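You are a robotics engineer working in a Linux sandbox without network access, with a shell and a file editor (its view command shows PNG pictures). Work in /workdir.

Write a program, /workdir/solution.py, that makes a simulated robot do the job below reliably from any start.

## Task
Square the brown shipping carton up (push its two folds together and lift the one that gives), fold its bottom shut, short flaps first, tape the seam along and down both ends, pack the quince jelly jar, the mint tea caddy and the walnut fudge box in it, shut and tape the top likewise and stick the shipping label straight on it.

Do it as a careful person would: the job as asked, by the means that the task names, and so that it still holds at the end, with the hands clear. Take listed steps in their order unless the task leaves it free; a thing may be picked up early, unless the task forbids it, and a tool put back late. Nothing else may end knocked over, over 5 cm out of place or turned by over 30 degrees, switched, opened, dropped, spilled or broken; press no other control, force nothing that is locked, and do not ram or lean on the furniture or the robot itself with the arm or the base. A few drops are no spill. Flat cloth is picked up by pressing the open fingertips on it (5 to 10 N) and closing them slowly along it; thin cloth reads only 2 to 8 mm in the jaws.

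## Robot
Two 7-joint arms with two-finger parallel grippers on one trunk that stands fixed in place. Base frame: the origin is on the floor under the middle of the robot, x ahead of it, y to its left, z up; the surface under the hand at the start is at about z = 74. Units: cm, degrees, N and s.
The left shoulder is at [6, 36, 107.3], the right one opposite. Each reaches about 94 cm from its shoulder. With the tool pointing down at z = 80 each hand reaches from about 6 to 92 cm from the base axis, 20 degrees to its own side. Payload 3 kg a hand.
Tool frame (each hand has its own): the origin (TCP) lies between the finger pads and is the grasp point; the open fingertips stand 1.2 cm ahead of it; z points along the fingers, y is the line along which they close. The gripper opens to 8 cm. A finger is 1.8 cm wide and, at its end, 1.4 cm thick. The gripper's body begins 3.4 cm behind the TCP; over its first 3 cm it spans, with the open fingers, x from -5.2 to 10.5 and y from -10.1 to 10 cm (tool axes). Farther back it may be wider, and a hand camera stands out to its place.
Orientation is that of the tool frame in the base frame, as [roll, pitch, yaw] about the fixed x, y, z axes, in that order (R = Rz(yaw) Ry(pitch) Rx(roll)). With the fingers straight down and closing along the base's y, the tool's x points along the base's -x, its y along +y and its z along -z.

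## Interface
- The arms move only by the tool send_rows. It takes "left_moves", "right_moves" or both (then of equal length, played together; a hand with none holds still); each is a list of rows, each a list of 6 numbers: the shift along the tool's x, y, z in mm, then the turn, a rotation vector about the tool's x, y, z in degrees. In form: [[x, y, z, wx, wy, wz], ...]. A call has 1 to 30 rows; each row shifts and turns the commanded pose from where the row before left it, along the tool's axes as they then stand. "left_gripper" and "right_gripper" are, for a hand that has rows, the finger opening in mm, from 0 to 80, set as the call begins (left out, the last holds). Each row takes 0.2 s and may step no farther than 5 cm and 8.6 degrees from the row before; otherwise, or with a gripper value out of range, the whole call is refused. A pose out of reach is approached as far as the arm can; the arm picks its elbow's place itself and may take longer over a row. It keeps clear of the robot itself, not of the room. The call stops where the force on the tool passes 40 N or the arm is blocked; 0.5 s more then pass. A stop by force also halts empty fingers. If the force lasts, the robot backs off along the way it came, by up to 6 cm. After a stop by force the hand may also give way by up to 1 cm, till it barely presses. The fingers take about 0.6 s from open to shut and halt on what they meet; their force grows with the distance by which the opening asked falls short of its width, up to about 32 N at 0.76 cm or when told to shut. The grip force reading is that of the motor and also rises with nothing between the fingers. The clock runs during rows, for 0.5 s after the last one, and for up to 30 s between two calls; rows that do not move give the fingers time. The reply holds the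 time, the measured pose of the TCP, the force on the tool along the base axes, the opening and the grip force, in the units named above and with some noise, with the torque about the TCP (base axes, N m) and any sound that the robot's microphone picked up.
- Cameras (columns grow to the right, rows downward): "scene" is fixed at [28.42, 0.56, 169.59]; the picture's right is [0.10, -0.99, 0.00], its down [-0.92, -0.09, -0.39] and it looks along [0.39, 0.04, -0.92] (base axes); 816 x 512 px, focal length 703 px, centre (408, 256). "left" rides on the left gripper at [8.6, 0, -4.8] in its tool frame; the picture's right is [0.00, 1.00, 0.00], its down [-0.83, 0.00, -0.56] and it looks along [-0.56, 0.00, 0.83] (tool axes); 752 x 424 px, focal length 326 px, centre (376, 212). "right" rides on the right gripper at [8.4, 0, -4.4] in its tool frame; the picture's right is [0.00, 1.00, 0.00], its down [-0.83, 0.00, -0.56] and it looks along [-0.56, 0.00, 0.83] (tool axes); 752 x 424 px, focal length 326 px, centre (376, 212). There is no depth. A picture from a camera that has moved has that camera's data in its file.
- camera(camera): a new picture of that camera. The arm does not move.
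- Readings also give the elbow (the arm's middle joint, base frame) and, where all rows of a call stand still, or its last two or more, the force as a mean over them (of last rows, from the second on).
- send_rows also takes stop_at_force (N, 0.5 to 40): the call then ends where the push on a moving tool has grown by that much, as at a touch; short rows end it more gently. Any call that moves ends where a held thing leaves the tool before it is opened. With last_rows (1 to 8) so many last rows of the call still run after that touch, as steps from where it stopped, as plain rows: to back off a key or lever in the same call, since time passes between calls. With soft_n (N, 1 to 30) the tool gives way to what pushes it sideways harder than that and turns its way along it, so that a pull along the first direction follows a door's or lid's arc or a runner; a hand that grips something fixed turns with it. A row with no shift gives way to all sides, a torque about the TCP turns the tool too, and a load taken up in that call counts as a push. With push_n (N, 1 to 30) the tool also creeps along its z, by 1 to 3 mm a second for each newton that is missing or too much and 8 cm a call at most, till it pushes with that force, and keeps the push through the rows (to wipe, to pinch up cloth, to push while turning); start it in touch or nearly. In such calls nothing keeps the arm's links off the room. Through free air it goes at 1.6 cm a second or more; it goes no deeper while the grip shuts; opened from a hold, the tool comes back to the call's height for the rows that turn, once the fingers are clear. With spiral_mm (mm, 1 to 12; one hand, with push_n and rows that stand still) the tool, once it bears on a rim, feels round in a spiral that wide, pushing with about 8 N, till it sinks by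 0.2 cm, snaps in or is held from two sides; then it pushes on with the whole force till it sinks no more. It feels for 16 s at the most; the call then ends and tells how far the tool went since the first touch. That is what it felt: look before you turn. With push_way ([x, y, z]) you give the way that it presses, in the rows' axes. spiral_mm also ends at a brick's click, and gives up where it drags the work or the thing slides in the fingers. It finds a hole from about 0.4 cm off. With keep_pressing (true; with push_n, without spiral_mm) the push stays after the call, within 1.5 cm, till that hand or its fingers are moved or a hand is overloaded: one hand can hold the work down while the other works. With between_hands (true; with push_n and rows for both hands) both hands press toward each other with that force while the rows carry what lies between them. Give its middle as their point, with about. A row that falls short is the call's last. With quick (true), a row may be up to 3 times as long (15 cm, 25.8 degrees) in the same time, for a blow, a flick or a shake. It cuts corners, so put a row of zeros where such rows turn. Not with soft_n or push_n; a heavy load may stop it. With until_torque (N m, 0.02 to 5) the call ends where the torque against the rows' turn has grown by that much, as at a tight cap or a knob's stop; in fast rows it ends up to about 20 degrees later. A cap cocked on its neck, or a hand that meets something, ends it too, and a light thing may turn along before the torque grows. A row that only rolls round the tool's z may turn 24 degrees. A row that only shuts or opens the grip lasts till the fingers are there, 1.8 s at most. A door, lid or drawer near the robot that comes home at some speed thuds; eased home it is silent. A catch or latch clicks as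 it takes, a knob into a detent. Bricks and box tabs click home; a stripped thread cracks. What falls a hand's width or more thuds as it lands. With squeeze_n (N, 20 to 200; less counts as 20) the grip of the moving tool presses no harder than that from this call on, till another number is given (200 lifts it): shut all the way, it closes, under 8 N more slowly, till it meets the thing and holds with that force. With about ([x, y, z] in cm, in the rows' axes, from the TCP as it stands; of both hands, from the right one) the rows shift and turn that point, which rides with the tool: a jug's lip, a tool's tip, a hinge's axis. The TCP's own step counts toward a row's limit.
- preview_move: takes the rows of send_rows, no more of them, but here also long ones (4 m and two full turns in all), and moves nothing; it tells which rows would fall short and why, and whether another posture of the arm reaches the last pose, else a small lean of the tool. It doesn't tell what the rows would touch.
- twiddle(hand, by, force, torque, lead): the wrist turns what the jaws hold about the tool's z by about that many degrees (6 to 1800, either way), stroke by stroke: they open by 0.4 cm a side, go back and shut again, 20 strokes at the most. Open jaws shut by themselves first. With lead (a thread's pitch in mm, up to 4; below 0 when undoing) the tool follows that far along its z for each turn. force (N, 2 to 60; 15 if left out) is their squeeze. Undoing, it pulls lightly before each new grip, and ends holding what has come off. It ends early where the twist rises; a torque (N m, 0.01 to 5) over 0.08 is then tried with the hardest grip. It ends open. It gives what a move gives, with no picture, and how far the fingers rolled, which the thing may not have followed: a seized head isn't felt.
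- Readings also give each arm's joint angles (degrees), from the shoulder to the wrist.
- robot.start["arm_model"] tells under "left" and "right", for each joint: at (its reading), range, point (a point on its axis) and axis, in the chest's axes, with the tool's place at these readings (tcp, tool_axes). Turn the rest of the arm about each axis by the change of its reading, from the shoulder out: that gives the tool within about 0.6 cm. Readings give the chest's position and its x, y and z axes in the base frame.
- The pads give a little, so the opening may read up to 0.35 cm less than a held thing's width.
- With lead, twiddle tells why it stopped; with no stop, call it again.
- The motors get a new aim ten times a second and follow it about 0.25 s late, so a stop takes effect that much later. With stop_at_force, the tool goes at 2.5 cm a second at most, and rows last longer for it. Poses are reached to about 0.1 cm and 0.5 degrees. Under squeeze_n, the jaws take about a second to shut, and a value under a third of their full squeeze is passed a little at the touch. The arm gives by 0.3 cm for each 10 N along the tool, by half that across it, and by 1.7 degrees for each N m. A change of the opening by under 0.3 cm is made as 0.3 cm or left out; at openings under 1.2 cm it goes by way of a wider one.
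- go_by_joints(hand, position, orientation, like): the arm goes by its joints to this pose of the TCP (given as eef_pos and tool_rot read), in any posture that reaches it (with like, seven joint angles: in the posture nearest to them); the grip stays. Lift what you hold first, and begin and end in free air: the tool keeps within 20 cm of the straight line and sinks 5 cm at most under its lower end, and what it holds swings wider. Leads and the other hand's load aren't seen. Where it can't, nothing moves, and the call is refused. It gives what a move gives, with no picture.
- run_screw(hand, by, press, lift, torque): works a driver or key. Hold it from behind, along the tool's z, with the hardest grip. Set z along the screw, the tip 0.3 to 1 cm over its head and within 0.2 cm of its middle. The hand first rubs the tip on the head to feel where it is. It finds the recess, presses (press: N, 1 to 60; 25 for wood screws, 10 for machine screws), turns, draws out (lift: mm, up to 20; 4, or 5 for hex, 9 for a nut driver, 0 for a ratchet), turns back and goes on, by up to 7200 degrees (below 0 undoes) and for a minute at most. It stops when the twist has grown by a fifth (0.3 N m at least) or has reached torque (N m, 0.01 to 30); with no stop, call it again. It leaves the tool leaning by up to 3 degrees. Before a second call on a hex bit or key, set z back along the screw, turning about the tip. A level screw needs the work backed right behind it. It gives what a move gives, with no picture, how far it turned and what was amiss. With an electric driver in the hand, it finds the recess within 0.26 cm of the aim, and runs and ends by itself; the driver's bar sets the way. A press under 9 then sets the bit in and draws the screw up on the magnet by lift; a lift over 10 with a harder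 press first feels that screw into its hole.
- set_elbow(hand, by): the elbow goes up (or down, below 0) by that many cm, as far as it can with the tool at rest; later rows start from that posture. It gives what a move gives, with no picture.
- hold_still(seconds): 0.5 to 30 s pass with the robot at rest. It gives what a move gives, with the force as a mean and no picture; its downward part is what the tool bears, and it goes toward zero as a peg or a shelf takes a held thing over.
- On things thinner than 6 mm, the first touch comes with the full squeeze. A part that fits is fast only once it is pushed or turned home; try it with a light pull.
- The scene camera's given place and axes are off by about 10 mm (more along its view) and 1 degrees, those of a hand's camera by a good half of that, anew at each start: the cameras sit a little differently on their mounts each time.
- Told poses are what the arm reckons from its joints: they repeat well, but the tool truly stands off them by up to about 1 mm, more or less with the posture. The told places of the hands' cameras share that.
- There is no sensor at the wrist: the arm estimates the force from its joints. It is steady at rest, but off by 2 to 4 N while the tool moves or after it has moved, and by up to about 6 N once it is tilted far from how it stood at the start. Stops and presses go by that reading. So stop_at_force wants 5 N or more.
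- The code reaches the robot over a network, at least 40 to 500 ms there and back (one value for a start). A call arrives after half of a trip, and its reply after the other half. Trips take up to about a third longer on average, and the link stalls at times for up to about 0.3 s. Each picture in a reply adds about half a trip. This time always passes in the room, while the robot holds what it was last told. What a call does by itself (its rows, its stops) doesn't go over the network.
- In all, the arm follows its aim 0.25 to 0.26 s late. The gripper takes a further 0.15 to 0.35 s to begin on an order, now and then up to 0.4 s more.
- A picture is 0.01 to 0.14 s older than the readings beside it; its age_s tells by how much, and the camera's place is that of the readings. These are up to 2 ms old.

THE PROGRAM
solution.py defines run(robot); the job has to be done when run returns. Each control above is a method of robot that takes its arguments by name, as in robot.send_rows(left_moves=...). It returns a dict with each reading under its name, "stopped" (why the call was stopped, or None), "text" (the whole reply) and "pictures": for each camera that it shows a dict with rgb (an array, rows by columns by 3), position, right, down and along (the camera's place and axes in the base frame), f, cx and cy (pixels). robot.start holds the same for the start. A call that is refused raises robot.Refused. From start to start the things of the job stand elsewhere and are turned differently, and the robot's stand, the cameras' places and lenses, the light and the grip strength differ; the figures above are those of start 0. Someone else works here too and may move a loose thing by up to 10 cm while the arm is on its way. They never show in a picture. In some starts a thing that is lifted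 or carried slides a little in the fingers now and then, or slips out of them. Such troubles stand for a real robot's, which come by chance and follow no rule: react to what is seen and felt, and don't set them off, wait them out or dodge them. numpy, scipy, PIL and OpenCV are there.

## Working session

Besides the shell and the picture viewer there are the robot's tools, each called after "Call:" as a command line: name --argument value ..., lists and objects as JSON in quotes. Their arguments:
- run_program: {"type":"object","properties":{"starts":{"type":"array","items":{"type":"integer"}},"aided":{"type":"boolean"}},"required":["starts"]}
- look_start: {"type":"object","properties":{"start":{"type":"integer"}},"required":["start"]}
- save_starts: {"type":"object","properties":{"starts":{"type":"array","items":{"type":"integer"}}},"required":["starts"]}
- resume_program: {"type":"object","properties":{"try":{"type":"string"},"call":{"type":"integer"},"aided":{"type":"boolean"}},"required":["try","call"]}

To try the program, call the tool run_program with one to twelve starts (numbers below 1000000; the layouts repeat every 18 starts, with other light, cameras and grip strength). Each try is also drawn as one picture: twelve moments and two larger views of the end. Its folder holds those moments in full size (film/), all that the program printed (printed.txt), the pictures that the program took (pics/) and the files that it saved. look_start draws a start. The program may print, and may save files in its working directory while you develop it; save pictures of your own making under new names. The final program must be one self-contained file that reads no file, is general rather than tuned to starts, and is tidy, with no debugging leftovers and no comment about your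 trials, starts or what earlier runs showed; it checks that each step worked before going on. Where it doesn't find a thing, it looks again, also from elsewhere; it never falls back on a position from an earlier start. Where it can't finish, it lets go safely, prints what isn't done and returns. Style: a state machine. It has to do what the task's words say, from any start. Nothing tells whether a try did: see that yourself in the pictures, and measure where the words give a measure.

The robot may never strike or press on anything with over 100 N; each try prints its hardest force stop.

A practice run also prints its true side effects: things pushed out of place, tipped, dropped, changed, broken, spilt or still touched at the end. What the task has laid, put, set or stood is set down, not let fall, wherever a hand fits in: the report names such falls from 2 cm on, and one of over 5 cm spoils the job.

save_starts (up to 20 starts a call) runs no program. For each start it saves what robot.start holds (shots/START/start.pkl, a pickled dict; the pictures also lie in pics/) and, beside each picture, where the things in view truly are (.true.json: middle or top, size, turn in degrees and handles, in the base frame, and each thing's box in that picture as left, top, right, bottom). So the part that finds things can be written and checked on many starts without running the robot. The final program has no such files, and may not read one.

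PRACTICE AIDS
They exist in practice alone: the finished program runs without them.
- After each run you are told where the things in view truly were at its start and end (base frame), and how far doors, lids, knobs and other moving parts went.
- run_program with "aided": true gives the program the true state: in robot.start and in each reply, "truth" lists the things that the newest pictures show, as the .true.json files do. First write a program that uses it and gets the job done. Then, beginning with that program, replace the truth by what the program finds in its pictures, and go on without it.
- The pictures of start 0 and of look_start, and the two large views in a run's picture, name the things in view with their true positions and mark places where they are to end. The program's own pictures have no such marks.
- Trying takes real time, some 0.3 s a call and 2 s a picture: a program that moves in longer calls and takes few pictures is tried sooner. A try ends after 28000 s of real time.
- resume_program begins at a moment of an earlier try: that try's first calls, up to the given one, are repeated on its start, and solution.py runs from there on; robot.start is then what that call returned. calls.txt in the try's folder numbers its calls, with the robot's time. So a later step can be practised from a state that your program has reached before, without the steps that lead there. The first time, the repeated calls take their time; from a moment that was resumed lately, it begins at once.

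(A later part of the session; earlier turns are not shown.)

```bash
cd /workdir && cat src/c_models* src/d_finding*
```

```text
# ---------------------------------------------------------------- the things of the job

LENGTH, WIDTH, CARD, FLAP = 11., 7.5, .35, 7.6   # half inner length, half inner width, thickness, flap depth
SHORT_HINGE, LONG_HINGE, LID = 4.7, 5.1, 5.3     # heights over the middle of the walls
FLAT = 2.                                        # angle between the walls of the flat carton
BOARD = 1.2
GIFTS = {'jar': 7.1, 'caddy': 7.5, 'fudge': 4.}  # heights, in the order of packing
ROUND, RADIUS = ('jar', 'caddy'), 2.65
AXIS = (BOARD + RADIUS) * Z                      # the middle of a round gift that lies on its side
BOARDS = {'gift board': tuple(GIFTS), 'mailing board': ('gun', 'label')}
LABEL = np.array([5.7, 3.8, 8.7])                # half length, half width, height on the feeder

# Room that each thing takes up, as ranges of x, y and z in its own frame, whose origin is on the table.
BULK = {
    'mailing board': [((-16.5, 16.5), (-13.75, 13.75), (-2, BOARD))],
    'gift board': [((-14.5, 14.5), (-5, 5), (-2, BOARD))],
    'label': [((-3.3, 8.5), (-6, 6), (0, 8.7)), ((-5.7, 0), (-3.8, 3.8), (8, 8.8))],
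    'gun': [((-15.3, 0), (-2.7, -.7), (0, 5.6)), ((-1.7, 9.3), (-2, 4), (0, 7)), ((1, 6.6), (-4.6, 6.5), (0, 7)),
            ((9, 15.4), (-6.3, 0), (0, 7))],
    'jar': [((-2.7, 2.7), (-2.7, 2.7), (0, 8.3))],
    'caddy': [((-2.6, 2.6), (-2.6, 2.6), (0, 8.7))],
    'fudge': [((-2.3, 2.3), (-3.75, 3.75), (0, 5.2))],
}


def lattice(*ranges):
    """Points about a centimetre apart that fill a box."""
    return np.array(list(itertools.product(*(np.linspace(a, b, 2 + int((b - a) / 1.3)) for a, b in ranges))))


def hand_points(opening):
    fingers = [lattice((-.9, .9), sorted(side * np.array([opening / 2, opening / 2 + thick])), height)
               for side in (1, -1) for thick, height in ((1.4, (0, 1.2)), (2.6, (-3.4, -1)))]
    return np.vstack(fingers + [lattice((-2.1, 2.9), (-10.1, 10.1), (-6, -3.4)), lattice((-5.2, -2.1), (-3, 3), (-7, -5.5)),
                                lattice((2.9, 10.9), (-2.6, 2.6), (-6, -4.6))])


def clearance(points, things):
    """Least distance from the points to any of the things; below zero inside one."""
    least = math.inf
    for name, T in things.items():
        p = local(T, points)
        for box in np.array(BULK[name]):
            out = abs(p - box.mean(1)) - np.diff(box)[:, 0] / 2
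            least = min(least, (np.linalg.norm(np.maximum(out, 0), axis=1) + np.minimum(out.max(1), 0)).min())
    return least


def rectangle(x, y, z, count=60):
    """Points and tangents along a level rectangle."""
    corners = np.array([(x[0], y[0], z), (x[1], y[0], z), (x[1], y[1], z), (x[0], y[1], z)])
    sides = np.roll(corners, -1, 0) - corners
    counts = np.ceil(count * abs(sides).sum(1) / abs(sides).sum())
    return np.array([[*(corner + side * (k + .5) / n), *unit(side)] for corner, side, n in zip(corners, sides, counts) for k in np.arange(n)])


def ring(x, y, z, radius):
    return np.array([[x + radius * cos(a), y + radius * sin(a), z, -sin(a), cos(a), 0] for a in range(0, 360, 10)])


# The outline of each thing's top, and the part of the top that has its colour.
TOPS = {
    'mailing board': (rectangle((-16.5, 16.5), (-13.75, 13.75), BOARD), lattice((-15, 15), (-12, 12), (BOARD, BOARD))[::26]),
    'gift board': (rectangle((-14.5, 14.5), (-5, 5), BOARD), lattice((-13.5, 13.5), (-4, 4), (BOARD, BOARD))[::10]),
    'label': (rectangle((-5.8, 5.8), (-3.85, 3.85), 8.8), lattice((-5, 5), (-3.2, 3.2), (8.7, 8.7))[::6]),
    'gun': (np.vstack([rectangle((-15.3, -2.3), (-2.7, -.7), 5.4, 40), ring(3.8, .95, 6.6, 3.75), ring(3.8, .95, 6.6, 5.5)]),
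            lattice((-14.5, -3), (-1.7, -1.7), (5.6, 5.6))[::4]),
    'jar': (ring(0, 0, 8.25, 2.6), ring(0, 0, 8.3, 1.7)[::4, :3]),
    'caddy': (ring(0, 0, 8.6, 2.58), ring(0, 0, 8.7, 1.7)[::4, :3]),
    'fudge': (rectangle((-2.3, 2.3), (-3.75, 3.75), 5.2, 40), lattice((-1.7, 1.7), (-3, 3), (5.2, 5.2))[::4]),
}


def plate_rims(halves):
    """Points along the rims of plates: the plate of each, its place and tangent there, and the two faces that meet at it."""
    rims = []
    for part, half in enumerate(halves):
        for along, a, b in itertools.product((0, 1), (1, -1), (1, -1)):
            tangent, faces = np.eye(3)[along], a * np.eye(3)[1 - along] + b * Z
            if part < 4 or faces[1] >= 0:
                rims += [(part, faces * half + at * tangent, tangent, faces)
                         for at in np.linspace(.6 - half[along], half[along] - .6, round(2 * half[along]))]
    return [np.array(column) for column in zip(*rims)]


class Model:
    """Something that stands at a place, turned by a yaw, and is made of parts that each have a frame."""
    colour_weight = .12

    def changed(self, **changes):
        other = copy.deepcopy(self)
        vars(other).update(changes)
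        return other

    def nudged(self, by):
        return self.changed(place=self.place + by[:2], yaw=wrap(self.yaw + by[2]))


class Thing(Model):
    """A rigid thing that stands level, known by its top."""

    def __init__(self, name, T):
        self.name, self.place, self.height, self.yaw = name, T[:2, 3], T[2, 3], yaw_of(T)
        self.slack = np.array([3, 3, 10. * (name not in ROUND)])
        if name in ROUND:
            self.colour_weight = .3

    @property
    def T(self):
        return level([*self.place, self.height], self.yaw)

    def frames(self):
        return self.T[None]

    def faces(self, frames):
        return apply(frames[0], TOPS[self.name][1])

    def edges(self, frames, eye, depth=1):
        outline = TOPS[self.name][0]
        return np.zeros(len(outline), int), outline[:, :3], outline[:, 3:]


class Toppled(Thing):
    """A round gift on its side, with its lid toward the x of its frame."""
    BANDS = {'jar': 2.9, 'caddy': 1.7}   # where it has the colour of its top, however it has rolled

    def __init__(self, name, T):
        super().__init__(name, T)
        self.slack[2] = 10

    @staticmethod
    def hoop(x, angles):
        """Points and tangents round the gift, at angles from its upper side."""
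        return np.array([[x, RADIUS * sin(a), AXIS[2] + RADIUS * cos(a), 0, cos(a), -sin(a)] for a in angles])

    def faces(self, frames):
        return apply(frames[0], self.hoop(self.BANDS[self.name], range(-40, 41, 10))[:, :3])

    def edges(self, frames, eye, depth=1):
        x, y, z = local(frames[0], eye) - AXIS
        facing, half = math.degrees(math.atan2(y, z)), GIFTS[self.name] / 2
        sides = [[at, *point[1:3], *X] for point in self.hoop(0, (facing - 85, facing + 85)) for at in np.linspace(.7 - half, half - .7, 12)]
        ends = [self.hoop(end * half, facing + 180 * (end * x > half) + np.linspace(-65, 65, 10)) for end in (1, -1)]
        outline = np.vstack([sides, *ends])
        return np.zeros(len(outline), int), outline[:, :3], outline[:, 3:]


class Carton(Model):
    """The carton as four walls and eight flaps.

    In its frame, x runs along the seam and z toward the end that is being worked on. That end is up when the
    carton stands and faces the robot when it lies on a short wall. Flaps are listed for that end and then the
    other, each as +x, +y, -x, -y, in degrees folded inward. skew is the angle between the walls.
    """
    name = 'card'
    WALLS = np.array([(WIDTH, SHORT_HINGE, CARD / 2), (LENGTH, LONG_HINGE, CARD / 2)] * 2)
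    HALVES = np.vstack([WALLS] + [WALLS * [1, 0, 1] + [-.3, FLAP / 2, 0]] * 2)
    RIMS = plate_rims(HALVES)

    def __init__(self, place, yaw, lying, skew=90.):
        self.place, self.yaw, self.lying, self.skew = np.array(place[:2], float), yaw, lying, skew
        self.flaps = np.zeros((2, 4))
        self.taped = [False, False]

    @property
    def foot(self):
        return LID if self.taped[1] else LONG_HINGE + FLAP

    @property
    def T(self):
        if not self.lying:
            return level([*self.place, TABLE + self.foot], self.yaw)
        R = turn(Z, self.yaw) @ turn(Y, -90) @ turn(Z, 90 - self.skew)
        return pose([*self.place, TABLE + CARD + LENGTH * sin(self.skew)], R)

    @property
    def slack(self):
        """How freely place, yaw, skew and the upper flaps may be fitted."""
        return np.array([3, 3, 10, 10 * (self.skew > 10)] + [0 if self.lying or self.taped[0] else 5] * 4)

    def nudged(self, by):
        other = super().nudged(by)
        other.skew += by[3]
        other.flaps[0] += by[4:]
        return other

    def frames(self):
        """Frames of the walls and of the flaps, with x along the plate and z across its thickness."""
        short = np.array([cos(self.skew), sin(self.skew), 0])
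        along = np.array([short, -X, -short, X])
        out = np.cross(along, Z)
        middles = np.array([LENGTH * X, WIDTH * short, -LENGTH * X, -WIDTH * short]) + CARD / 2 * out
        frames = np.tile(np.eye(4), (3, 4, 1, 1))
        frames[:, :, :3, 0], frames[0, :, :3, 1], frames[0, :, :3, 3] = along, Z, middles
        for flaps, end, angles in zip(frames[1:], (Z, -Z), np.radians(self.flaps)[..., None]):
            flaps[:, :3, 1] = end * np.cos(angles) - out * np.sin(angles)
            flaps[:, :3, 3] = middles + self.WALLS[:, 1:2] * end + FLAP / 2 * flaps[:, :3, 1]
        frames[..., :3, 2] = np.cross(frames[..., :3, 0], frames[..., :3, 1])
        return self.T @ frames.reshape(-1, 4, 4)

    def faces(self, frames):
        spots = self.HALVES[:, None] * [(a, b, 0) for a in (-.75, 0, .75) for b in (-.6, .6)]
        return (spots @ frames[:, :3, :3].swapaxes(1, 2) + frames[:, None, :3, 3]).reshape(-1, 3)

    def edges(self, frames, eye, depth=1):
        """The points that outline a plate as seen from eye and that no other plate hides, or with more depth, backs."""
        parts, points, tangents, faces = self.RIMS
        eyes = np.einsum('ni,nij->nj', eye - frames[:, :3, 3], frames[:, :3, :3])
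        outline = (faces * eyes[parts] > self.HALVES[parts]).sum(1) == 1
        parts, points, tangents = parts[outline], points[outline], tangents[outline]
        rays = (in_base(frames, parts, points) - eye) @ frames[:, :3, :3] + 1e-9
        a, b = ((side * self.HALVES - eyes)[:, None] / rays for side in (1, -1))
        hits = np.minimum(a, b).max(2) < np.minimum(np.maximum(a, b).min(2), depth)
        hinged = np.where((parts < 4) & (tangents[:, 0] > 0), parts + np.where(points[:, 1] > 0, 4, 8), parts)
        hits[[parts, hinged], np.arange(len(parts))] = False
        seen = ~hits.any(0)
        return parts[seen], points[seen], tangents[seen]

    def flipped(self):
        """The carton with its other end as the one that is being worked on."""
        return self.changed(skew=180 - self.skew, flaps=self.flaps[::-1, [2, 1, 0, 3]], taped=self.taped[::-1])

    def postures(self):
        """The ways in which the carton may have come to rest if a step went wrong."""
        standing = self.changed(lying=False, skew=90., taped=[False, self.taped[1]])
        ways = [standing, standing.changed(lying=True, yaw=0)]
        if self.taped[1]:
            return ways + [standing.flipped()]
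        return ways + [Carton(self.place, 0, True, FLAT)]

    def facing(self, yaw):
        """The standing carton, described from whichever of its two ends brings its yaw nearer to this one."""
        if abs(wrap(self.yaw - yaw)) <= 90:
            return self
        return self.changed(yaw=wrap(self.yaw + 180), flaps=np.roll(self.flaps, 2, 1))

    def grounded(self, T, gap=0):
        """Pose T of the carton, moved up or down to leave this gap to the table."""
        ends = [LID if taped else LONG_HINGE + FLAP for taped in self.taped]
        corners = list(itertools.product((-LENGTH - CARD, LENGTH + CARD), (-WIDTH - CARD, WIDTH + CARD), (ends[0], -ends[1])))
        return shifted(T, Z * (TABLE + gap - apply(T, corners)[:, 2].min()))


# ---------------------------------------------------------------- finding things

def merit(model, views, tolerance, shifts=STILL):
    """For each shift of the model: how well the pictures bear out its edges, and how well its colour."""
    frames, edges, colour, count = model.frames(), 0, 0, 0
    for view in views:
        parts, points, tangents = model.edges(frames, view.T[:3, 3])
        spots = view.trace(in_base(frames, parts, points), in_base(frames, parts, tangents, False), shifts)
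        edges, count = edges + view.support(tolerance, *spots).sum(1), count + len(parts)
        colour = colour + view.likeness(model.name, model.faces(frames), shifts).mean(1)
    return edges / count, colour / len(views), count


def search(model, views, reach, swing, step, spin, keep=1):
    """The best placings of a model, on a grid of shifts and turns about where it stands."""
    xs, ys, yaws = (np.arange(-(most // by), most // by + 1) * by for most, by in zip((*np.broadcast_to(reach, 2), swing), (step, step, spin)))
    shifts = np.array(list(itertools.product(xs, ys, [0])))
    scale = np.mean([view.f / np.linalg.norm(view.T[:3, 3] - model.T[:3, 3]) for view in views])
    tolerance = min((2, 3.5, 6), key=lambda pixels: abs(pixels - .6 * step * scale))
    scores = []
    for yaw in yaws:
        turned = model.changed(yaw=model.yaw + yaw)
        merits = (merit(turned, views, tolerance, some) for some in np.array_split(shifts, 1 + len(shifts) // 1000))
        scores.append(np.concatenate([edges + model.colour_weight * colour for edges, colour, _ in merits]))
    scores, found = np.array(scores), []
    for _ in range(keep):
        i, j = np.unravel_index(scores.argmax(), scores.shape)
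        found.append(model.changed(place=model.place + shifts[j, :2], yaw=wrap(model.yaw + yaws[i])))
        scores[np.ix_(abs(yaws - yaws[i]) <= 3 * spin, abs(shifts - shifts[j]).max(1) <= 2 * step)] = -9
    return found


def sightings(model, view, reach, depth=1):
    """The model's edge points that are in view, the normals there, and where the picture has an edge near them, if it has."""
    frames = model.frames()
    parts, points, tangents = model.edges(frames, view.T[:3, 3], depth)
    pixels, further = (view.project(in_base(frames, parts, points + k * tangents)) for k in (0, .1))
    normals = (further - pixels)[:, ::-1] * [1, -1]
    normals /= np.linalg.norm(normals, axis=1, keepdims=True) + 1e-9
    offsets, met = view.edge_near(pixels, normals, reach)
    return [column[view.free(pixels)] for column in (met, parts, points, normals, pixels + offsets[:, None] * normals)]


def fit(model, views, reaches=(5, 3, 2)):
    """Draws a model onto the edges in the pictures."""
    for reach in reaches:
        marks = [[column[met] for column in columns] for met, *columns in (sightings(model, view, reach) for view in views)]

        def misses(by):
            frames = model.nudged(by * model.slack).frames()
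            return np.concatenate([((view.project(in_base(frames, parts, points)) - goals) * normals).sum(1)
                                   for view, (parts, points, normals, goals) in zip(views, marks)] + [by])

        model = model.nudged(least_squares(misses, 0. * model.slack, loss='cauchy', f_scale=reach / 3, ftol=1e-3).x * model.slack)
    return model


def borne_out(model, views):
    """The share of the model's outline that lies on edges in the pictures."""
    frames, gaps = model.frames(), []
    for view in views:
        parts, points, tangents = model.edges(frames, view.T[:3, 3], depth=9)
        spots = view.trace(in_base(frames, parts, points), in_base(frames, parts, tangents, False))
        gaps += list(view.gaps[spots][view.usable[spots[1:]]])
    return np.less(gaps, 22).sum() / max(len(gaps), 25)


def settle_flaps(carton, views):
    """Tries each upper flap at all angles and leaves it at the one that the pictures bear out best."""
    for flap in (1, 3, 0, 2):
        options = []
        for change in np.arange(-168, 169, 6):
            other = carton.changed()
            other.flaps[0, flap] += change
            if -125 < other.flaps[0, flap] < (100 if flap % 2 else 150):
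                options.append((worth(other, views) - 3 * min(abs(change) / 30, 1), other))
        carton = max(options, key=lambda option: option[0])[1]
    return carton


def worth(model, views):
    edges, colour, count = merit(model, views, 2)
    return (edges[0] - .25 + model.colour_weight * colour[0]) * count


def best(options, views, count=1):
    return sorted(options, key=lambda option: -worth(option, views))[:count]


def find_carton(views, guess, reach=12, swing=24):
    """The carton near where and as it is guessed to be, or None if the pictures do not bear that out."""
    flat, loose = guess.skew < 10, guess.flaps[:, ::2].max() < 30
    skews = [guess.skew] if flat else (78, 90, 102) if loose else [90]
    rough = [found for skew in skews for found in search(guess.changed(skew=skew), views, reach, swing, 1.2, 6, keep=3)]
    finer = [search(option.changed(skew=option.skew + change), views, 1.5, 6, .5, 2)[0]
             for option in rough for change in ([0] if flat else (-4, 0, 4))]
    carton, = best([fit(option, views, (5, 3)) for option in best(finer, views, 4)], views)
    for _ in range(2):
        if len(views) > 1 and carton.slack.all():
            carton = settle_flaps(carton, views)
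        carton = fit(carton, views)
    return carton if borne_out(carton, views) > .58 else None


def find_lost_carton(views, carton):
    found = [find_carton(views, posture, 18, 90) for posture in carton.postures()]
    return max(filter(None, found), key=lambda option: worth(option, views), default=None)


def find_thing(name, views, guess, reach=13, swing=45, shaded=False, kind=Thing):
    """The pose of a thing near the guessed one and at its height, or None if the pictures show none."""
    thing, radius = kind(name, guess), np.linalg.norm(TOPS[name][0][:, :2], axis=1).max()
    spin, turns = min(15, 75 / radius), thing.slack[2] > 0
    rough = search(thing, views, reach, swing * turns, min(1.3, radius / 3), spin, keep=5)
    finer = [search(option, views, 1.3, spin * turns, .3, spin / 3)[0] for option in rough]
    thing, = best([fit(option, views) for option in best(finer, views, 4)], views)
    if borne_out(thing, views) > .6 and (shaded or merit(thing, views, 2)[1][0] > -.15):
        return thing.T


def find_lost_gift(name, views, around, reach):
    """A gift that has fallen near a place and to its height, as it stands or lies, or None."""
    kinds = (Thing, Toppled) if name in ROUND else (Thing,)
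    found = {kind: find_thing(name, views, around, reach, 180, kind=kind) for kind in kinds}
    return max((kind(name, T) for kind, T in found.items() if T is not None), key=lambda gift: worth(gift, views), default=None)


def find_edge(views):
    """The x of the mat's near edge."""
    xs = np.arange(30, 75, .25)
    rows = np.array([(x, y, TABLE) for x in xs for y in range(-20, 21, 2)])
    mat = sum(view.likeness('mat', rows) for view in views).reshape(len(xs), -1).mean(1)
    rise = np.convolve(mat, np.repeat([1, -1], 10), 'valid')
    return xs[rise.argmax() + 10] if rise.max() > 10 else None


def find_all(views):
    """The mat's edge, the flat carton and the other things by name, each None if it is not seen."""
    middle, table = level([72, 0, TABLE], 0), (26, 56)
    things = {name: find_thing(name, views, middle, table, 90) for names in BOARDS.values() for name in names}
    for board, names in BOARDS.items():
        places = [things[name][:3, 3] for name in names if things[name] is not None]
        things[board] = find_thing(board, views, pose(np.mean(places, 0)), 5.5, 90, shaded=True) if places else None
    return find_edge(views), find_carton(views, Carton(middle[:3, 3], 0, True, FLAT), (20, 30), 30), things


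def find_stuck_label(views, carton):
    """The pose of the label's middle on the carton's top, or None."""
    T = find_thing('label', views, shifted(carton.T, (LID - LABEL[2]) * Z), 10)
    return None if T is None else shifted(T, LABEL[2] * Z)


def is_taped(views, carton):
    """Whether there is tape on both sides of the seam all along it. Next to bare card it is more orange, or it shines."""
    spots = np.array([[(x, y, LID) for x in np.arange(-10, 10.1)] for y in (-.7, .7, -5, 5)])
    taped = False
    for view in views:
        spot = view.trace(apply(carton.T, spots.reshape(-1, 3)))[1:]
        _, green, blue = view.tones[spot].reshape(4, -1, 3).T.swapaxes(1, 2)
        bluer, brighter = (tone[:2] - np.median(tone[2:]) for tone in (blue - green, green))
        taped = taped | view.usable[spot].reshape(4, -1)[:2] & ((bluer < -.15) | (bluer > .1) & (brighter > .1))
    return taped.mean(1).min() > .85


def find_sag(view, tool):
    """By how many degrees the nose of the held gun has turned away from the hand, or None if its handle is not made out.

    The handle runs close by the hand's camera, and its two edges meet in the direction in which it points.
    """
    rows, middle = np.arange(10, int(.7 * view.size[1]), 6), int(view.centre[0])
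    rise, shares, planes = np.gradient(view.tones[rows], axis=1), np.linspace(0, 1, len(rows)), []
    for side in (1, -1):
        edges = np.clip(np.minimum(np.linalg.norm(rise, axis=2), 4 * side * (rise[..., 0] - rise[..., 1])), 0, .15)
        tops, bottoms = np.meshgrid(middle - side * np.arange(-80, middle), middle - side * np.arange(-50, 200))
        score = sum(line[np.int32(tops + share * (bottoms - tops) + .5)] for line, share in zip(edges, shares)) / len(rows)
        top, bottom = tops.flat[score.argmax()], bottoms.flat[score.argmax()]
        pixels = np.column_stack([top + shares * (bottom - top), rows])
        offsets, met = view.edge_near(pixels, np.tile([1., 0], (len(rows), 1)), 2)
        if score.max() < .06 or met.mean() < .7:
            return None
        slope, start = np.polyfit(rows[met], (pixels[:, 0] + offsets)[met], 1)
        planes.append(np.cross(*view.rays([(start, 0), (start + slope, 1)])))
    x, _, z = np.cross(*planes) @ view.T[:3, :3].T @ tool[:3, :3]
    sag = math.degrees(math.atan(-z / x))
    return sag if abs(sag) < 15 else None
```

```bash
cd /workdir && cat src/e_arms* src/f_poses*
```

```text
# ---------------------------------------------------------------- arms

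class Setback(Exception):
    """A step did not go as planned."""


class OutOfReach(Setback):
    """An arm stopped short of a pose."""


CAMERA = pose([8.5, 0, -4.6], axes([-.562, 0, .827], Y))
PARK = both(lambda side: pose([52, 34 * side, 113], DOWN))
EASY_JOINTS = both(lambda side: np.array([-side, -16, 5 * side, 130, side, 62, 3 * side], float))


def sight(eye, target, heading=None):
    """Tool pose that puts the hand's camera at eye, looking at target."""
    along = unit(np.subtract(target, eye))
    ahead = Z if heading is None else [cos(heading), sin(heading), 1]
    return pose(eye, axes(along, np.cross(ahead, along))) @ np.linalg.inv(CAMERA)


def row(A, B):
    spin = Rotation.from_matrix(A[:3, :3].T @ B[:3, :3]).as_rotvec(degrees=True)
    return [*(10 * local(A, B[:3, 3])).tolist(), *spin.tolist()]


class Arms:
    """The robot's controls, in terms of poses in the base frame."""

    def __init__(self, robot):
        self.robot, self.reading, self.sounds = robot, robot.start, []
        self.settle()

    def at(self, hand):
        R = Rotation.from_euler('xyz', self.reading[hand + '_tool_rot'], degrees=True).as_matrix()
        return pose(self.reading[hand + '_eef_pos'], R)

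    def force(self, hand):
        return np.array(self.reading[hand + '_ft_force'])

    def width(self, hand):
        return self.reading[hand + '_grip_width']

    def holds(self, hand, force=3):
        """Whether the fingers press on something thick with at least this force."""
        return self.width(hand) > 1.5 and self.reading[hand + '_gripper_force'] > force

    def settle(self):
        """Takes the measured poses as the commanded ones, as the robot does after a stop."""
        self.aim = {hand: self.at(hand) for hand in HANDS}

    def call(self, control, **arguments):
        try:
            self.reading = getattr(self.robot, control)(**arguments)
        except self.robot.Refused as refusal:
            self.settle()
            raise Setback(f'a motion was refused ({refusal})')
        self.sounds += re.findall(r'\w+', ' '.join(re.findall(r'heard:(.*)', self.reading['text'])))
        return self.reading['stopped']

    def wait(self, seconds):
        self.call('hold_still', seconds=seconds)

    def picture(self, hand):
        return self.robot.camera(camera=hand)['pictures'][hand]

    def move(self, left=None, right=None, step=4., spin=8., rest=0, grip=None, **options):
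        """Takes the hands through a pose or a list of poses each. Tells whether a touch ended the motion."""
        ways = {hand: np.reshape(way, (-1, 4, 4)) for hand, way in zip(HANDS, (left, right)) if way is not None}
        track = {hand: [self.aim[hand]] for hand in ways}
        for goals in zip(*ways.values()):
            legs = [(poses[-1], goal) for poses, goal in zip(track.values(), goals)]
            count = max(1, math.ceil(np.max([np.divide(apart(*leg), (step, spin)) for leg in legs]) - 1e-6))
            for poses, leg in zip(track.values(), legs):
                poses += [blend(*leg, k / count) for k in range(1, count + 1)]
        rows = {hand: [row(a, b) for a, b in zip(poses, poses[1:])] + [[0.] * 6] * rest for hand, poses in track.items()}
        if grip is not None:
            options.update({hand + '_gripper': float(min(grip, 80)) for hand in ways})
        for first in range(0, max(map(len, rows.values())), 30):
            stopped = self.call('send_rows', **{hand + '_moves': rows[hand][first:first + 30] for hand in ways}, **options)
            if stopped:
                self.settle()
                if 'stop_at_force' in options and 'changed by' in stopped:
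                    return True
                raise Setback(stopped)
            self.aim.update({hand: poses[min(first + 30, len(poses) - 1)] for hand, poses in track.items()})
            short = any(np.max(np.divide(apart(self.aim[hand], self.at(hand)), (3.5, 12))) > 1 for hand in ways)
            if short or 'push_n' in options or 'out of reach' in self.reading['text']:
                self.aim.update({hand: self.at(hand) for hand in ways})
            if short and 'push_n' not in options:
                raise OutOfReach('a pose was out of reach')
        return False

    def carry(self, **options):
        """Moves gently enough for a heavy thing to stay in the fingers."""
        return self.move(step=1.1, spin=3, **options)

    def nudge(self, hand, by, **options):
        return self.move(**{hand: shifted(self.aim[hand], by)}, **options)

    def grip(self, hand, opening, **options):
        """Sets the opening in mm and returns the width between the fingers in cm."""
        self.nudge(hand, [0, 0, 0], grip=opening, rest=5, **options)
        return self.width(hand)

    def stroke(self, hand, by, toward, force, idle, step=.4, lead_in=3):
        """Moves a hand along a surface while it presses toward it. idle is its force reading out of touch."""
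        T, push = self.aim[hand], float(np.clip(force - idle @ toward, 1, 30))
        self.move(**{hand: [T] * lead_in + [shifted(T, by)]}, step=step, push_n=push, push_way=(toward @ T[:3, :3]).tolist())

    def rips(self):
        """How often tape was heard to take hold since it last snapped."""
        return list(itertools.takewhile(lambda sound: sound != 'snap', reversed(self.sounds))).count('rip')

    def jump(self, hand, T, like):
        """Goes to a pose by the joints, into the posture nearest to the given one."""
        angles = Rotation.from_matrix(T[:3, :3]).as_euler('xyz', degrees=True)
        stopped = self.call('go_by_joints', hand=hand, position=T[:3, 3].tolist(), orientation=angles.tolist(),
                            like=[float(q) for q in like])
        self.settle()
        if stopped:
            raise Setback(stopped)

    def twisted(self, hand):
        return abs(self.reading[hand + '_joint angles'] - EASY_JOINTS[hand])[[0, 2, 4]].max() > 55

    def park(self, *hands):
        """Brings hands that are clear of the work to their resting poses, in an untwisted posture."""
        with contextlib.suppress(OutOfReach):
            self.move(**{hand: PARK[hand] for hand in hands}, spin=7, grip=80)
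        for hand in hands:
            if abs(self.reading[hand + '_joint angles'] - EASY_JOINTS[hand]).max() > 25:
                self.jump(hand, PARK[hand], EASY_JOINTS[hand])
        self.aim.update({hand: self.at(hand) for hand in hands})


# ---------------------------------------------------------------- where the hands go

TIP = 1.2
SIDEWAYS = axes(-Z, -Y)
FOLD, FOLD_OPENING, FOLD_OFFSET = 19.4, 14, -2.4   # the TCP's y at the touch, the opening, the TCP's x
ROLLER = np.array([-17., -3.3, .2])
PROD = 8.                                          # from the grip to where a sagging gun is pushed back
GUN_GRIP = pose([-3.1, -1.7, 4.2], DOWN)
GUN_CARRY = pose([62, -20, 117], axes(Y, Z))
GUN_JOINTS = [0, 10, -5, 115, 88, 95, 50]
LABEL_JOINTS = [-5, 25, 15, 123, -150, 30, 60]
TOPPLED_GRIP = pose(AXIS + 1.8 * X, turn(Y, 12) @ axes(-Z, X))
RIGHTING_JOINTS = [-5, 25, -10, 108, 140, 35, 35]

# Eye, target and heading of the left camera's first views; the right one takes their mirror images.
SURVEY = np.array([[44, 26, 122, 74, 12, 74, -10], [58, 42, 118, 76, 8, 74, -70],
                   [42, 20, 110, 90, 14, 78, 25], [58, 24, 118, 68, 18, 74, -25]], float)
LOOKS = np.array([[-13, 23, 33], [-20, 17, 31], [-4, 24, 30]], float)

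# For each gift: the tool's roll and yaw in the carton, the grip in the gift's frame, the gift's width, the openings to
# close to in turn until it is held, and the TCP's way down. The fudge box would be dented by fingers told to shut.
Berth = collections.namedtuple('Berth', 'roll yaw grip width openings way')
BERTHS = {
    'jar': Berth(12, -90, [0, 0, 6.1], 5.4, [0], [[0, 4.15, 16], [0, 4.15, 6.3]]),
    'caddy': Berth(0, 0, [0, 0, 6.8], 5.2, [0], [[4.4, 1.2, 18.5], [4.4, 1.2, 12], [5.7, 1.5, 11], [5.7, 1.5, 7.4]]),
    'fudge': Berth(5, -90, [0, 1.5, 3.9], 4.6, [42, 39, 36, 33], [[-.6, -1.7, 16], [-.6, -1.7, 5.4]]),
}


def sweep(first, last):
    return np.linspace(first, last, 1 + math.ceil(abs(last - first) / 10))


def rising_fold_pose(F, y, angle):
    """Left fingertips on the fold that rises, from its place y in the flat carton's frame F."""
    press = np.interp(angle, (5, 10, 24, 45, 52, 62, 72, 87), (1.3, .8, -.4, -1.2, -1.2, -1.75, -1.8, -2.9))
    sink = np.interp(angle, (2, 26, 52, 62, 87), (0, .8, .8, .2, -.2))
    return F @ pose([FOLD_OFFSET, y - press - 22.3 * (1 - cos(angle)) + drift(angle), .62 + 22.3 * sin(angle) - sink], SIDEWAYS)


def resting_fold_pose(F, y, angle):
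    """Right fingertips behind the fold that stays down, leaning away as the wall rises."""
    lean = np.interp(angle, (52, 62, 72), (0, 14, 22))
    return F @ placed(turn(X, lean) @ SIDEWAYS, [-.9, 0, TIP], [FOLD_OFFSET, y + 2.1 + drift(angle), .2 + lean / 24])


def drift(angle):
    """How far the carton is slid to the left while it opens, to leave room for bending it past square."""
    return np.interp(angle, (62, 72, 80, 87), (0, 2, 6, 11))


def beside_fold(F, side, gap, z=TIP + .2):
    return F @ pose([FOLD_OFFSET, side * (FOLD + gap), z], SIDEWAYS)


def fold_room(F, things):
    """Clearance of the left and of the right hand at the folds of a flat carton whose frame is F."""
    hand = hand_points(FOLD_OPENING / 10)
    ways = [beside_fold(F, 1, 0)], [beside_fold(F, -1, 0)] + [resting_fold_pose(F, -FOLD, angle) for angle in (62, 66)]
    return np.array([clearance(np.vstack([apply(T, hand) for T in way]), things) for way in ways])


def best_slide(F, things, edge):
    """The shift of the flat carton that leaves the hands most room at its folds, and that room."""
    outline = apply(F, lattice((-12.7, 12.7), (-18.6, 18.6), (.5, .5)))
    options = [(fold_room(F, things).min(), np.zeros(3))]
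    for x in np.arange(edge + 3 - F[0, 3], 3, 1.5):
        slide = np.array([x, 0, 0])
        for _ in range(5):
            left, right = np.minimum(fold_room(shifted(F, slide), things), 1.8)
            slide[1] += (left - right) / 2
        if min(clearance(outline + share * slide, things) for share in (.25, .5, .75, 1)) > -.2:
            options.append((fold_room(shifted(F, slide), things).min(), slide))
    room, slide = max(options, key=lambda option: min(option[0], 1.8) * (1 - .015 * np.linalg.norm(option[1])))
    return slide, min(room, 1.8)


def beside_flap(reach, hinge, angle, radius, off):
    """Distance from the carton's middle and height of a point beside a flap, outside it if off > 0."""
    return reach - radius * sin(angle) + off * cos(angle), hinge + radius * cos(angle) + off * sin(angle)


def short_flap_pose(C, side, angle, y=0):
    """One open finger against the outside of a short flap."""
    radius = np.interp(angle, (0, 25, 45, 65, 85, 110, 135), (6, 5.5, 4.8, 4.2, 3.6, 3.3, 3.2))
    x, z = beside_flap(LENGTH + .15, SHORT_HINGE, angle, radius, .2)
    edge = np.interp(angle, (65, 85), (5.4, 4))
    return C @ placed(turn(Y, 20 * side) @ axes(-Z, Y), [0, -side * edge, TIP], [side * x, y, z])


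def at_long_flap(C, side, lean, tool_point, x, y, z):
    return C @ placed(turn(X, -lean * side) @ axes(-Z, side * Y), tool_point, [x, side * y, z])


def long_flap_pose(C, side, angle, x=0, lean=33):
    """Both fingertips against the outside of a long flap."""
    radius = np.interp(angle, (0, 25, 45, 65, 80, 95), (6, 5.7, 5.2, 4.4, 3.8, 3.4))
    edge = np.interp(angle + lean, (78, 98), (-.9, .9))
    return at_long_flap(C, side, lean, [edge, 0, TIP], x, *beside_flap(WIDTH + .15, LONG_HINGE, angle, radius, .2))


def spreading_pose(C, side, angle):
    """Both fingertips against the inside of a long flap."""
    radius = np.interp(angle, (-125, -95, -75, -25), (4.2, 4.6, 5, 5.4))
    lean = np.interp(angle, (-95, -75, -50, -25), (0, 10, 20, 25))
    edge = np.interp(angle, (-95, -75), (-.9, .9))
    return at_long_flap(C, side, lean, [edge, 0, TIP], 0, *beside_flap(WIDTH + .15, LONG_HINGE, angle, radius, -.2))


def raising_pose(C, side, angle, gap=0):
    """The sides of the fingers against the edge of a long flap that leans outward."""
    y, z = beside_flap(WIDTH + .15, LONG_HINGE, angle, FLAP, 0)
    return at_long_flap(C, side, np.interp(angle, (-70, -58, -45, -30), (30, 20, 5, 0)), [-.9, 0, -.4], 0, y + gap, z)


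def clamp_pose(C, side, half):
    """Fingertips flat on a long wall, near the end next to the robot."""
    up = turn(Y, -30) @ Z
    return C @ placed(axes(-side * cos(8) * Y - sin(8) * up, up), [.7, 0, TIP], [-7, side * half, 1.5])


def seam_hold_pose(C, x, z, lean):
    """A fingertip on either side of the seam."""
    return C @ placed(turn(Y, -lean) @ DOWN, [.9, 0, TIP], [x, 0, z])


def gun_pose(C, sag, x, z, lean):
    """The gun's roller in the plane of the seam, its handle leaning toward the robot."""
    return C @ placed(turn(Y, -lean) @ axes(Y, Z), ROLLER - ROLLER[0] * sin(sag) * Z, [x, 0, z])


def prod_pose(depth):
    """The left fingertips facing the side of the carried gun, this far ahead of the right hand's TCP."""
    return placed(axes(-cos(20) * Y - sin(20) * Z, Z), TIP * Z, apply(GUN_CARRY, [-PROD, 1, depth]))


def gift_tool(name):
    berth = BERTHS[name]
    return turn(X, berth.roll) @ turn(Z, berth.yaw) @ DOWN


def rolled_joints(T):
    """The left arm's easy posture with the wrist rolled to the yaw of this pose."""
    return [*EASY_JOINTS['left'][:6], wrap(yaw_of(T) - 150) - 45]


def righting_pose(board, name):
    """The hand as it stands a toppled gift on the mat, beside the gift board."""
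    return placed(turn(Y, -90), AXIS, [*board[:2, 3] + [4, 17.5], TABLE + GIFTS[name] / 2]) @ TOPPLED_GRIP


def packing_poses(C, name):
    """The hand's way from above the carton down to where it sets this gift."""
    berth = BERTHS[name]
    way = [C @ pose(np.subtract(point, LID * Z), gift_tool(name)) for point in berth.way]
    return [lifted(way[0], TABLE + 19.5 + berth.grip[2])] + way


def label_pose(F, x, z, pitch):
    """The hand pitched forward with one finger over the other, as it holds the label's end."""
    return F @ placed(axes([sin(pitch), 0, -cos(pitch)], -Y), [0, 0, TIP], [x, 0, z])
```

```bash
cd /workdir && sed -n 1,360p src/g_job.py
```

```text
# ---------------------------------------------------------------- the job

STEPS = ['squaring the carton', 'shutting the bottom', 'taping the bottom', 'packing the gifts', 'shutting the top',
         'taping the top', 'sticking the label on']
VISITS = 7

# Where a state is taken up after a setback, if not at its own beginning: with a thing in the hand, and without.
RESUME_HOLDING = {'take_gun': 'return_gun', 'align_gun': 'return_gun', 'tape': 'return_gun', 'pick_gift': 'put_gift',
                  'pick_toppled_gift': 'stand_gift_up', 'take_label': 'stick_label'}
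RESUME_EMPTY = {'square': 'check_square', 'slide_back': 'fold_long_flaps', 'tip_over': 'stand_up', 'stick_label': 'smooth_label',
                **dict.fromkeys(('align_gun', 'tape', 'return_gun'), 'check_tape'),
                **dict.fromkeys(('pick_gift', 'put_gift', 'pick_toppled_gift', 'stand_gift_up'), 'seek_gift')}


class Job:
    """The state machine. A state looks, acts on what is still to do, and names the state to follow."""

    def __init__(self, robot):
        self.arms = Arms(robot)
        self.mounts = both(lambda side: np.eye(4))
        self.things, self.views = {}, []
        self.carton = self.edge = self.site = self.heading = None
        self.held = self.gun_place = self.gift_place = None
        self.packed, self.done = [], set()
        self.visit, self.sag, self.ends_taped = 0, 0., False

    @property
    def end(self):
        return 'top' if 'taping the bottom' in self.done else 'bottom'

    @property
    def due(self):
        """The gift to be packed next."""
        return next((name for name in GIFTS if name not in self.packed), None)

    # ------------------------------------------------------------ looking

    def look(self, **poses):
        twisted = [hand for hand in poses if self.arms.twisted(hand)]
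        if twisted:
            self.arms.park(*twisted)
        with contextlib.suppress(OutOfReach):
            self.arms.move(**poses, spin=7, rest=1, grip=80)
        self.arms.aim.update({hand: self.arms.at(hand) for hand in poses})
        return [self.snap(hand) for hand in poses]

    def snap(self, hand):
        return View(hand, self.arms.picture(hand), self.mounts[hand])

    def see_carton(self, *hands):
        """Brings the carton's model up to date, from other places too if one look does not do."""
        centre, self.views = self.carton.T[:3, 3], []
        for offset in LOOKS:
            eyes = both(lambda side: np.maximum(centre + offset * [1, side, 1], [0, -99, 113]))
            self.views += self.look(**{hand: sight(eyes[hand], centre) for hand in hands or HANDS})
            found = find_carton(self.views, self.carton)
            if found:
                break
        else:
            found = find_lost_carton(self.views, self.carton)
        if not found:
            raise Setback('the carton is not where it can be seen')
        self.carton = found
        return found

    def look_round(self, hand, T):
        """Yields views of a place from one side after another."""
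        for offset in LOOKS:
            yield from self.look(**{hand: sight(T[:3, 3] + offset * [1, .4 * HANDS[hand], 1.2], T[:3, 3])})

    def locate(self, name, T):
        """Notes where a thing is, at the height of what it rests on: a board, the mat or a flap."""
        on_board = clearance([lifted(T, TABLE)[:3, 3]], {board: self.things[board] for board in BOARDS}) < 0
        self.things[name] = T if T[2, 3] > TABLE + 5 else lifted(T, TABLE if on_board or name == 'label' else TABLE - BOARD)
        return self.things[name]

    def see_thing(self, name, hand, hover, kind=Thing):
        """Finds a thing from the pose that hover gives for it, and follows it if it has been moved."""
        for attempt in range(4):
            guess = self.things[name]
            views = self.look(**{hand: hover(guess)})
            found = find_thing(name, views, guess, kind=kind)
            for view in self.look_round(hand, guess) if found is None else ():
                views.append(view)
                found = find_thing(name, views, guess, 6 + 6 * len(views), 90, kind=kind)
                if found is not None:
                    break
            if found is None:
                break
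            found = self.locate(name, found)
            if np.max(np.divide(apart(found, guess), (1, 8))) < 1:
                if len(views) > 1:
                    self.look(**{hand: hover(found)})
                return found
        raise Setback(f'the {name} is not where it can be seen')

    def survey(self):
        self.arms.park(*HANDS)
        views = []
        for eye, target, (heading,) in (np.split(view, (3, 6)) for view in SURVEY):
            eye = eye + self.visit * np.array([1.5, -1, -1])
            views += self.look(**both(lambda side: sight(eye * [1, side, 1], target * [1, side, 1], heading * side)))
        self.mounts, matches = calibrate(views)
        if matches < 150:
            raise Setback('the pictures show too little to calibrate the cameras')
        for view in views:
            view.T = view.told @ self.mounts[view.hand]
        self.edge, self.carton, self.things = find_all(views)
        missing = [name for name, found in {'table': self.edge, 'carton': self.carton, **self.things}.items() if found is None]
        if missing:
            raise Setback('not seen: ' + ', '.join(missing))
        self.site = np.array([max(59.5, self.edge + 12.5), self.carton.place[1]])
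        self.heading = np.interp(self.site[0], (62, 68), (0, -20))
        return 'lay_out'

    # ------------------------------------------------------------ squaring and turning the carton

    def lay_out(self):
        """Slides the flat carton to where the hands have room at its folds."""
        carton = self.see_carton()
        if carton.skew > 45:
            return 'stand_up'
        F = level([*carton.place, TABLE], carton.yaw)
        slide, room = best_slide(F, self.things, self.edge)
        if room - fold_room(F, self.things).min() < max(.15, room / 6) * (1 + self.visit / 2):
            return 'square'
        arms, hand = self.arms, 'left' if carton.place[1] > 0 else 'right'
        press = F @ pose([0, -1, 3.6], DOWN)
        arms.park(other_hand(hand))
        arms.move(**{hand: shifted(press, 12 * Z)})
        arms.move(**{hand: press}, step=2)
        if not arms.nudge(hand, -2.4 * Z, step=.4, stop_at_force=6):
            raise Setback('the fingers did not meet the flat carton')
        arms.nudge(hand, -.6 * Z)
        arms.nudge(hand, slide + .4 * unit(slide), step=.7)
        arms.nudge(hand, 16 * Z, step=3)
        self.carton.place += slide[:2]
        return 'lay_out'

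    def square(self):
        """Pushes the folds together, lifts the one that gives and bends the walls past square, so that they stay."""
        arms, F = self.arms, level([*self.carton.place, TABLE], self.carton.yaw)
        gaps = dict(zip(HANDS.values(), np.clip(fold_room(F, self.things) / 2, .3, .7)))
        arms.move(**both(lambda side: beside_fold(F, side, gaps[side], 17)), grip=FOLD_OPENING)
        arms.move(**both(lambda side: beside_fold(F, side, gaps[side], 4)), step=1.5)
        if arms.move(**both(lambda side: beside_fold(F, side, gaps[side])), step=.4, stop_at_force=12):
            raise Setback('a finger came down on something')
        if not arms.move(**both(lambda side: beside_fold(F, side, -2.1)), step=.2, stop_at_force=6):
            raise Setback('the fingers did not meet the folds')
        high, low = (local(F, arms.aim[hand][:3, 3])[1] for hand in HANDS)
        for angles, step in (((2, 3, 5, 7, 10), .25), ((16, 24, 35, 45, 52), .6), ((57, 62, 67, 72, 76, 80, 83, 87), .5)):
            arms.move(left=[rising_fold_pose(F, high, a) for a in angles],
                      right=[resting_fold_pose(F, low, a) for a in angles], step=step, spin=3)
        inward = X * max(0, max(59.5, self.edge + 6) - F[0, 3])
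        arms.move(**{hand: shifted(arms.aim[hand], inward) for hand in HANDS}, step=.7)
        F = shifted(F, inward)
        arms.nudge('right', F[:3, :3] @ [0, -3, 2], step=1)
        arms.nudge('right', F[:3, :3] @ [0, -2, 26], step=3)
        arms.park('right')
        arms.move(left=[rising_fold_pose(F, high, a) for a in sweep(87, 135)], step=.7)
        arms.wait(11)
        arms.move(left=[shifted(rising_fold_pose(F, high, a), [0, .2, .3]) for a in sweep(125, 87)], step=.8)
        arms.nudge('left', F[:3, :3] @ [0, 2, 1], step=.5)
        arms.nudge('left', F[:3, :3] @ [0, 3, 9], step=2)
        self.carton = self.carton.changed(place=apply(F, [0, low + 11.5 + drift(87), 0])[:2], skew=90.)
        return 'check_square'

    def check_square(self):
        skew = self.see_carton().skew
        if skew < 45:
            return 'lay_out'
        if abs(skew - 90) > 14:
            raise Setback('the walls do not stay square')
        return 'stand_up'

    def stand_up(self):
        """Pinches a long flap of the lying carton and swings the end that faces the robot to the top."""
        carton = self.carton if self.visit == 0 and self.end == 'bottom' else self.see_carton()
        if not carton.lying:
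            return 'fold_short_flaps' if self.end == 'bottom' else 'tip_over' if carton.taped[0] else 'spread_flaps'
        arms, goal = self.arms, carton.changed(place=self.site.copy(), yaw=90 + self.heading, lying=False)
        grip = pose([8.4, WIDTH + .15, 11.5], turn(Y, 45) @ DOWN)
        back = carton.T @ grip @ pose(-9 * Z)
        arms.park('right')
        arms.move(left=[lifted(back, 110), back], spin=6, grip=55)
        arms.move(left=carton.T @ grip, step=1)
        self.pinch('left')
        way = [carton.grounded(blend(carton.T, goal.T, max(0, k - 2) / 22), min(2.5, .5 + k / 2)) for k in range(25)]
        self.carton = goal
        arms.move(left=[T @ grip for T in way])
        arms.move(left=goal.T @ grip, step=.3)
        arms.grip('left', 30)
        arms.move(left=goal.T @ grip @ pose(-7 * Z), step=1.5)
        arms.move(left=lifted(arms.aim['left'], 112))
        self.done.add('squaring the carton')
        return 'fold_short_flaps' if self.end == 'bottom' else 'spread_flaps'

    def pinch(self, hand):
        if not .1 < self.arms.grip(hand, 0, squeeze_n=200) < 1:
            raise Setback('the fingers missed the flap')

    def stands_at(self, yaw, leeway=1):
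        off, turned = np.linalg.norm(self.carton.place - self.site), abs(wrap(self.carton.yaw - self.heading - yaw, 180))
        return not self.carton.lying and off < 2.5 * leeway and turned < 8 * leeway

    def swing(self, yaw):
        """Pinches a long flap and slides the standing carton to the work site, turned to this yaw."""
        goal = self.carton.changed(place=self.site.copy(), yaw=self.heading + yaw)
        yaws = [90 + wrap(carton.yaw - 90) for carton in (self.carton, goal)]
        hand = 'left' if np.mean(yaws) - self.heading < 100 else 'right'
        grip = pose([0, WIDTH + .15, LONG_HINGE + 6], turn(Z, 180 * (min(yaws) > 81)) @ DOWN)
        self.arms.park(other_hand(hand))
        self.arms.move(**{hand: shifted(self.carton.T @ grip, 7 * Z)}, grip=55)
        self.arms.move(**{hand: self.carton.T @ grip}, step=1.5)
        self.pinch(hand)
        way = [blend(self.carton.T, goal.T, k / 12) @ grip for k in range(1, 13)]
        self.carton = goal
        self.arms.move(**{hand: way}, step=.8, spin=4)
        self.arms.grip(hand, 30)
        self.arms.nudge(hand, 9 * Z, step=2)

    def clamp(self, way):
        """Takes the carton between both hands and leads it through these poses."""
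        arms = self.arms
        arms.move(**both(lambda side: shifted(clamp_pose(way[0], side, 11), 9 * Z)), spin=6, grip=50)
        arms.move(**both(lambda side: clamp_pose(way[0], side, 9.5)), step=1.5)
        arms.move(**both(lambda side: clamp_pose(way[0], side, 7.6)), step=.2)
        arms.move(**both(lambda side: [clamp_pose(T, side, 7.6) for T in way[1:-1]]))
        arms.move(**both(lambda side: clamp_pose(way[-1], side, 7.6)), step=.2)
        arms.move(**both(lambda side: clamp_pose(way[-1], side, 11)), step=.5)
        arms.move(**both(lambda side: shifted(clamp_pose(way[-1], side, 14), 12 * Z)))
        arms.park(*HANDS)

    def slide_back(self):
        """Brings the shut carton back to the work site."""
        goal = self.carton.changed(place=self.site.copy(), yaw=self.heading)
        self.clamp([blend(self.carton.T, goal.T, k / 20) for k in range(21)])
        self.carton = goal
        return 'fold_long_flaps'

    def tip_over(self):
        """Lays the carton on an end, its open side toward the robot."""
        carton = self.carton.facing(0)
        self.carton = carton.flipped().changed(place=np.array([max(62, self.edge + 8), self.site[1]]), yaw=0, lying=True)
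        C, E = carton.T, self.carton.T @ pose([0, 0, 0], turn(Y, 180))
        self.clamp([C] + [carton.grounded(blend(C, E, k / 18), min(1.2, .5 + .3 * k)) for k in range(19)] + [E])
        return 'stand_up'

    # ------------------------------------------------------------ flaps

    def bend(self, place, first, last, lift=9):
        """Comes down beside flaps at the first angles, holds them at the last so that the creases set, and leaves."""
        def path(shares):
            return {hand: [place(side, first[hand] + share * (last[hand] - first[hand])) for share in shares]
                    for hand, side in HANDS.items() if hand in first}

        self.arms.move(**{hand: shifted(T, lift * Z) for hand, (T,) in path([0]).items()}, grip=80)
        self.arms.move(**path([0]), step=2)
        self.arms.move(**path(np.linspace(0, 1, 13)[1:]), step=.45, spin=3)
        self.arms.wait(11)
        self.arms.move(**path(np.linspace(1, .5, 6)[1:]), step=.55, spin=3)
        self.arms.move(**{hand: lifted(self.arms.aim[hand], self.carton.T[2, 3] + 19) for hand in first}, step=2)

    def fold_short_flaps(self):
        self.see_carton()
        if self.carton.lying:
            return 'stand_up'
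        if self.end == 'bottom':
            self.carton = self.carton.facing(self.heading + 60)
        flaps, tall = self.carton.flaps[0], 'caddy' in self.packed
        todo = [hand for hand, angle, least in zip(HANDS, flaps[::2], (45 if tall else 84, 84)) if angle < least]
        if not todo:
            return 'fold_long_flaps'
        if not self.stands_at(90):
            self.swing(90)
            return 'fold_short_flaps'
        C, last = self.carton.T, dict(left=103 if tall else 158, right=160 if tall else 158)
        first = {hand: min(0, angle) - 20 for hand, angle in zip(HANDS, flaps[::2]) if hand in todo}
        self.bend(lambda side, angle: short_flap_pose(C, side, angle), first, last)
        flaps[::2] = [.57 * last[hand] for hand in HANDS]
        return 'fold_short_flaps'

    def fold_long_flaps(self):
        if self.visit:
            self.see_carton()
        yaw = 180 if 'caddy' in self.packed else 0
        if min(self.carton.flaps[0, 1::2]) > 34:
            self.done.add('shutting the ' + self.end)
            self.carton = self.carton.facing(self.heading)
            return 'take_gun' if self.stands_at(0, 1.5) else 'slide_back'
        if not self.stands_at(yaw) and max(abs(self.carton.flaps[0, 1::2])) < 15:
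            self.swing(yaw)
            return 'fold_long_flaps'
        carton = self.carton.facing(self.heading)
        if carton.flaps[0, 2] < 80:
            self.trap_near_flap(carton.T)
        else:
            self.bend(lambda side, angle: long_flap_pose(carton.T, side, angle), both(lambda side: -20), both(lambda side: 99), 8)
        self.carton.flaps[0, 1::2] = 57
        return 'fold_long_flaps'

    def trap_near_flap(self, C):
        """Folds the long flaps while the near short flap, which would spring up in their way, is held down."""
        arms = self.arms

        def fold(side, angle):
            return long_flap_pose(C, side, angle, x=4 * (side < 0))

        start = dict(left=short_flap_pose(C, -1, 45, y=2.5), right=fold(-1, -20))
        arms.move(**{hand: shifted(T, 9 * Z) for hand, T in start.items()}, grip=80)
        arms.move(**start, step=1.5)
        arms.move(left=[short_flap_pose(C, -1, a, y=2.5) for a in sweep(55, 97)], step=.4)
        arms.move(right=[fold(-1, a) for a in sweep(-10, 55)], step=.4)
        arms.nudge('left', 13 * Z, step=1.5)
        arms.move(left=shifted(fold(1, -20), 8 * Z))
        arms.move(left=fold(1, -20), step=1.5)
        arms.move(left=[fold(1, a) for a in sweep(-10, 55)], step=.4)
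        arms.move(**both(lambda side: [fold(side, a) for a in sweep(65, 99)]), step=.4)
        arms.wait(11)
        arms.move(**both(lambda side: [fold(side, a) for a in sweep(85, 35)]), step=.55)
        arms.move(**both(lambda side: shifted(fold(side, 35), 9 * Z)), step=2)

    def spread_flaps(self):
        """Bends the long flaps outward, to let the hand into the carton."""
        if self.see_carton().lying:
            return 'stand_up'
        self.carton = self.carton.facing(self.heading + 45)
        flaps = self.carton.flaps[0]
        if max(flaps[1::2]) < -55:
            return 'pick_gift'
        if not self.stands_at(0) and max(abs(flaps[1::2])) < 15:
            self.swing(0)
            return 'spread_flaps'
        C = self.carton.T
        self.bend(lambda side, angle: spreading_pose(C, side, angle), both(lambda side: 20), both(lambda side: -125), 7)
        flaps[1::2] = -75
        return 'spread_flaps'

    def raise_flaps(self):
        """Brings the long flaps upright again."""
        if self.visit:
            self.see_carton()
        arms, C, flaps = self.arms, self.carton.T, self.carton.flaps[0]
        angles = {side: flaps[2 - side] for side in HANDS.values()}
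        if min(angles.values()) > -12:
            return 'fold_short_flaps'
        arms.move(**both(lambda side: shifted(raising_pose(C, side, angles[side], 1.8), 7 * Z)), grip=80)
        arms.move(**both(lambda side: raising_pose(C, side, angles[side], 1.8)), step=1.5)
        arms.move(**both(lambda side: [raising_pose(C, side, a) for a in np.linspace(angles[side], -3, 8)]), step=.5, spin=3)
        arms.move(**both(lambda side: long_flap_pose(C, side, 15 + 5 * self.visit, lean=20)), step=.5, spin=3)
        arms.wait(10)
        arms.move(**both(lambda side: long_flap_pose(C, side, -20)), step=.5)
        arms.move(**both(lambda side: shifted(long_flap_pose(C, side, -20), 9 * Z)))
        flaps[1::2] = -2
        return 'raise_flaps'

    # ------------------------------------------------------------ tape
```

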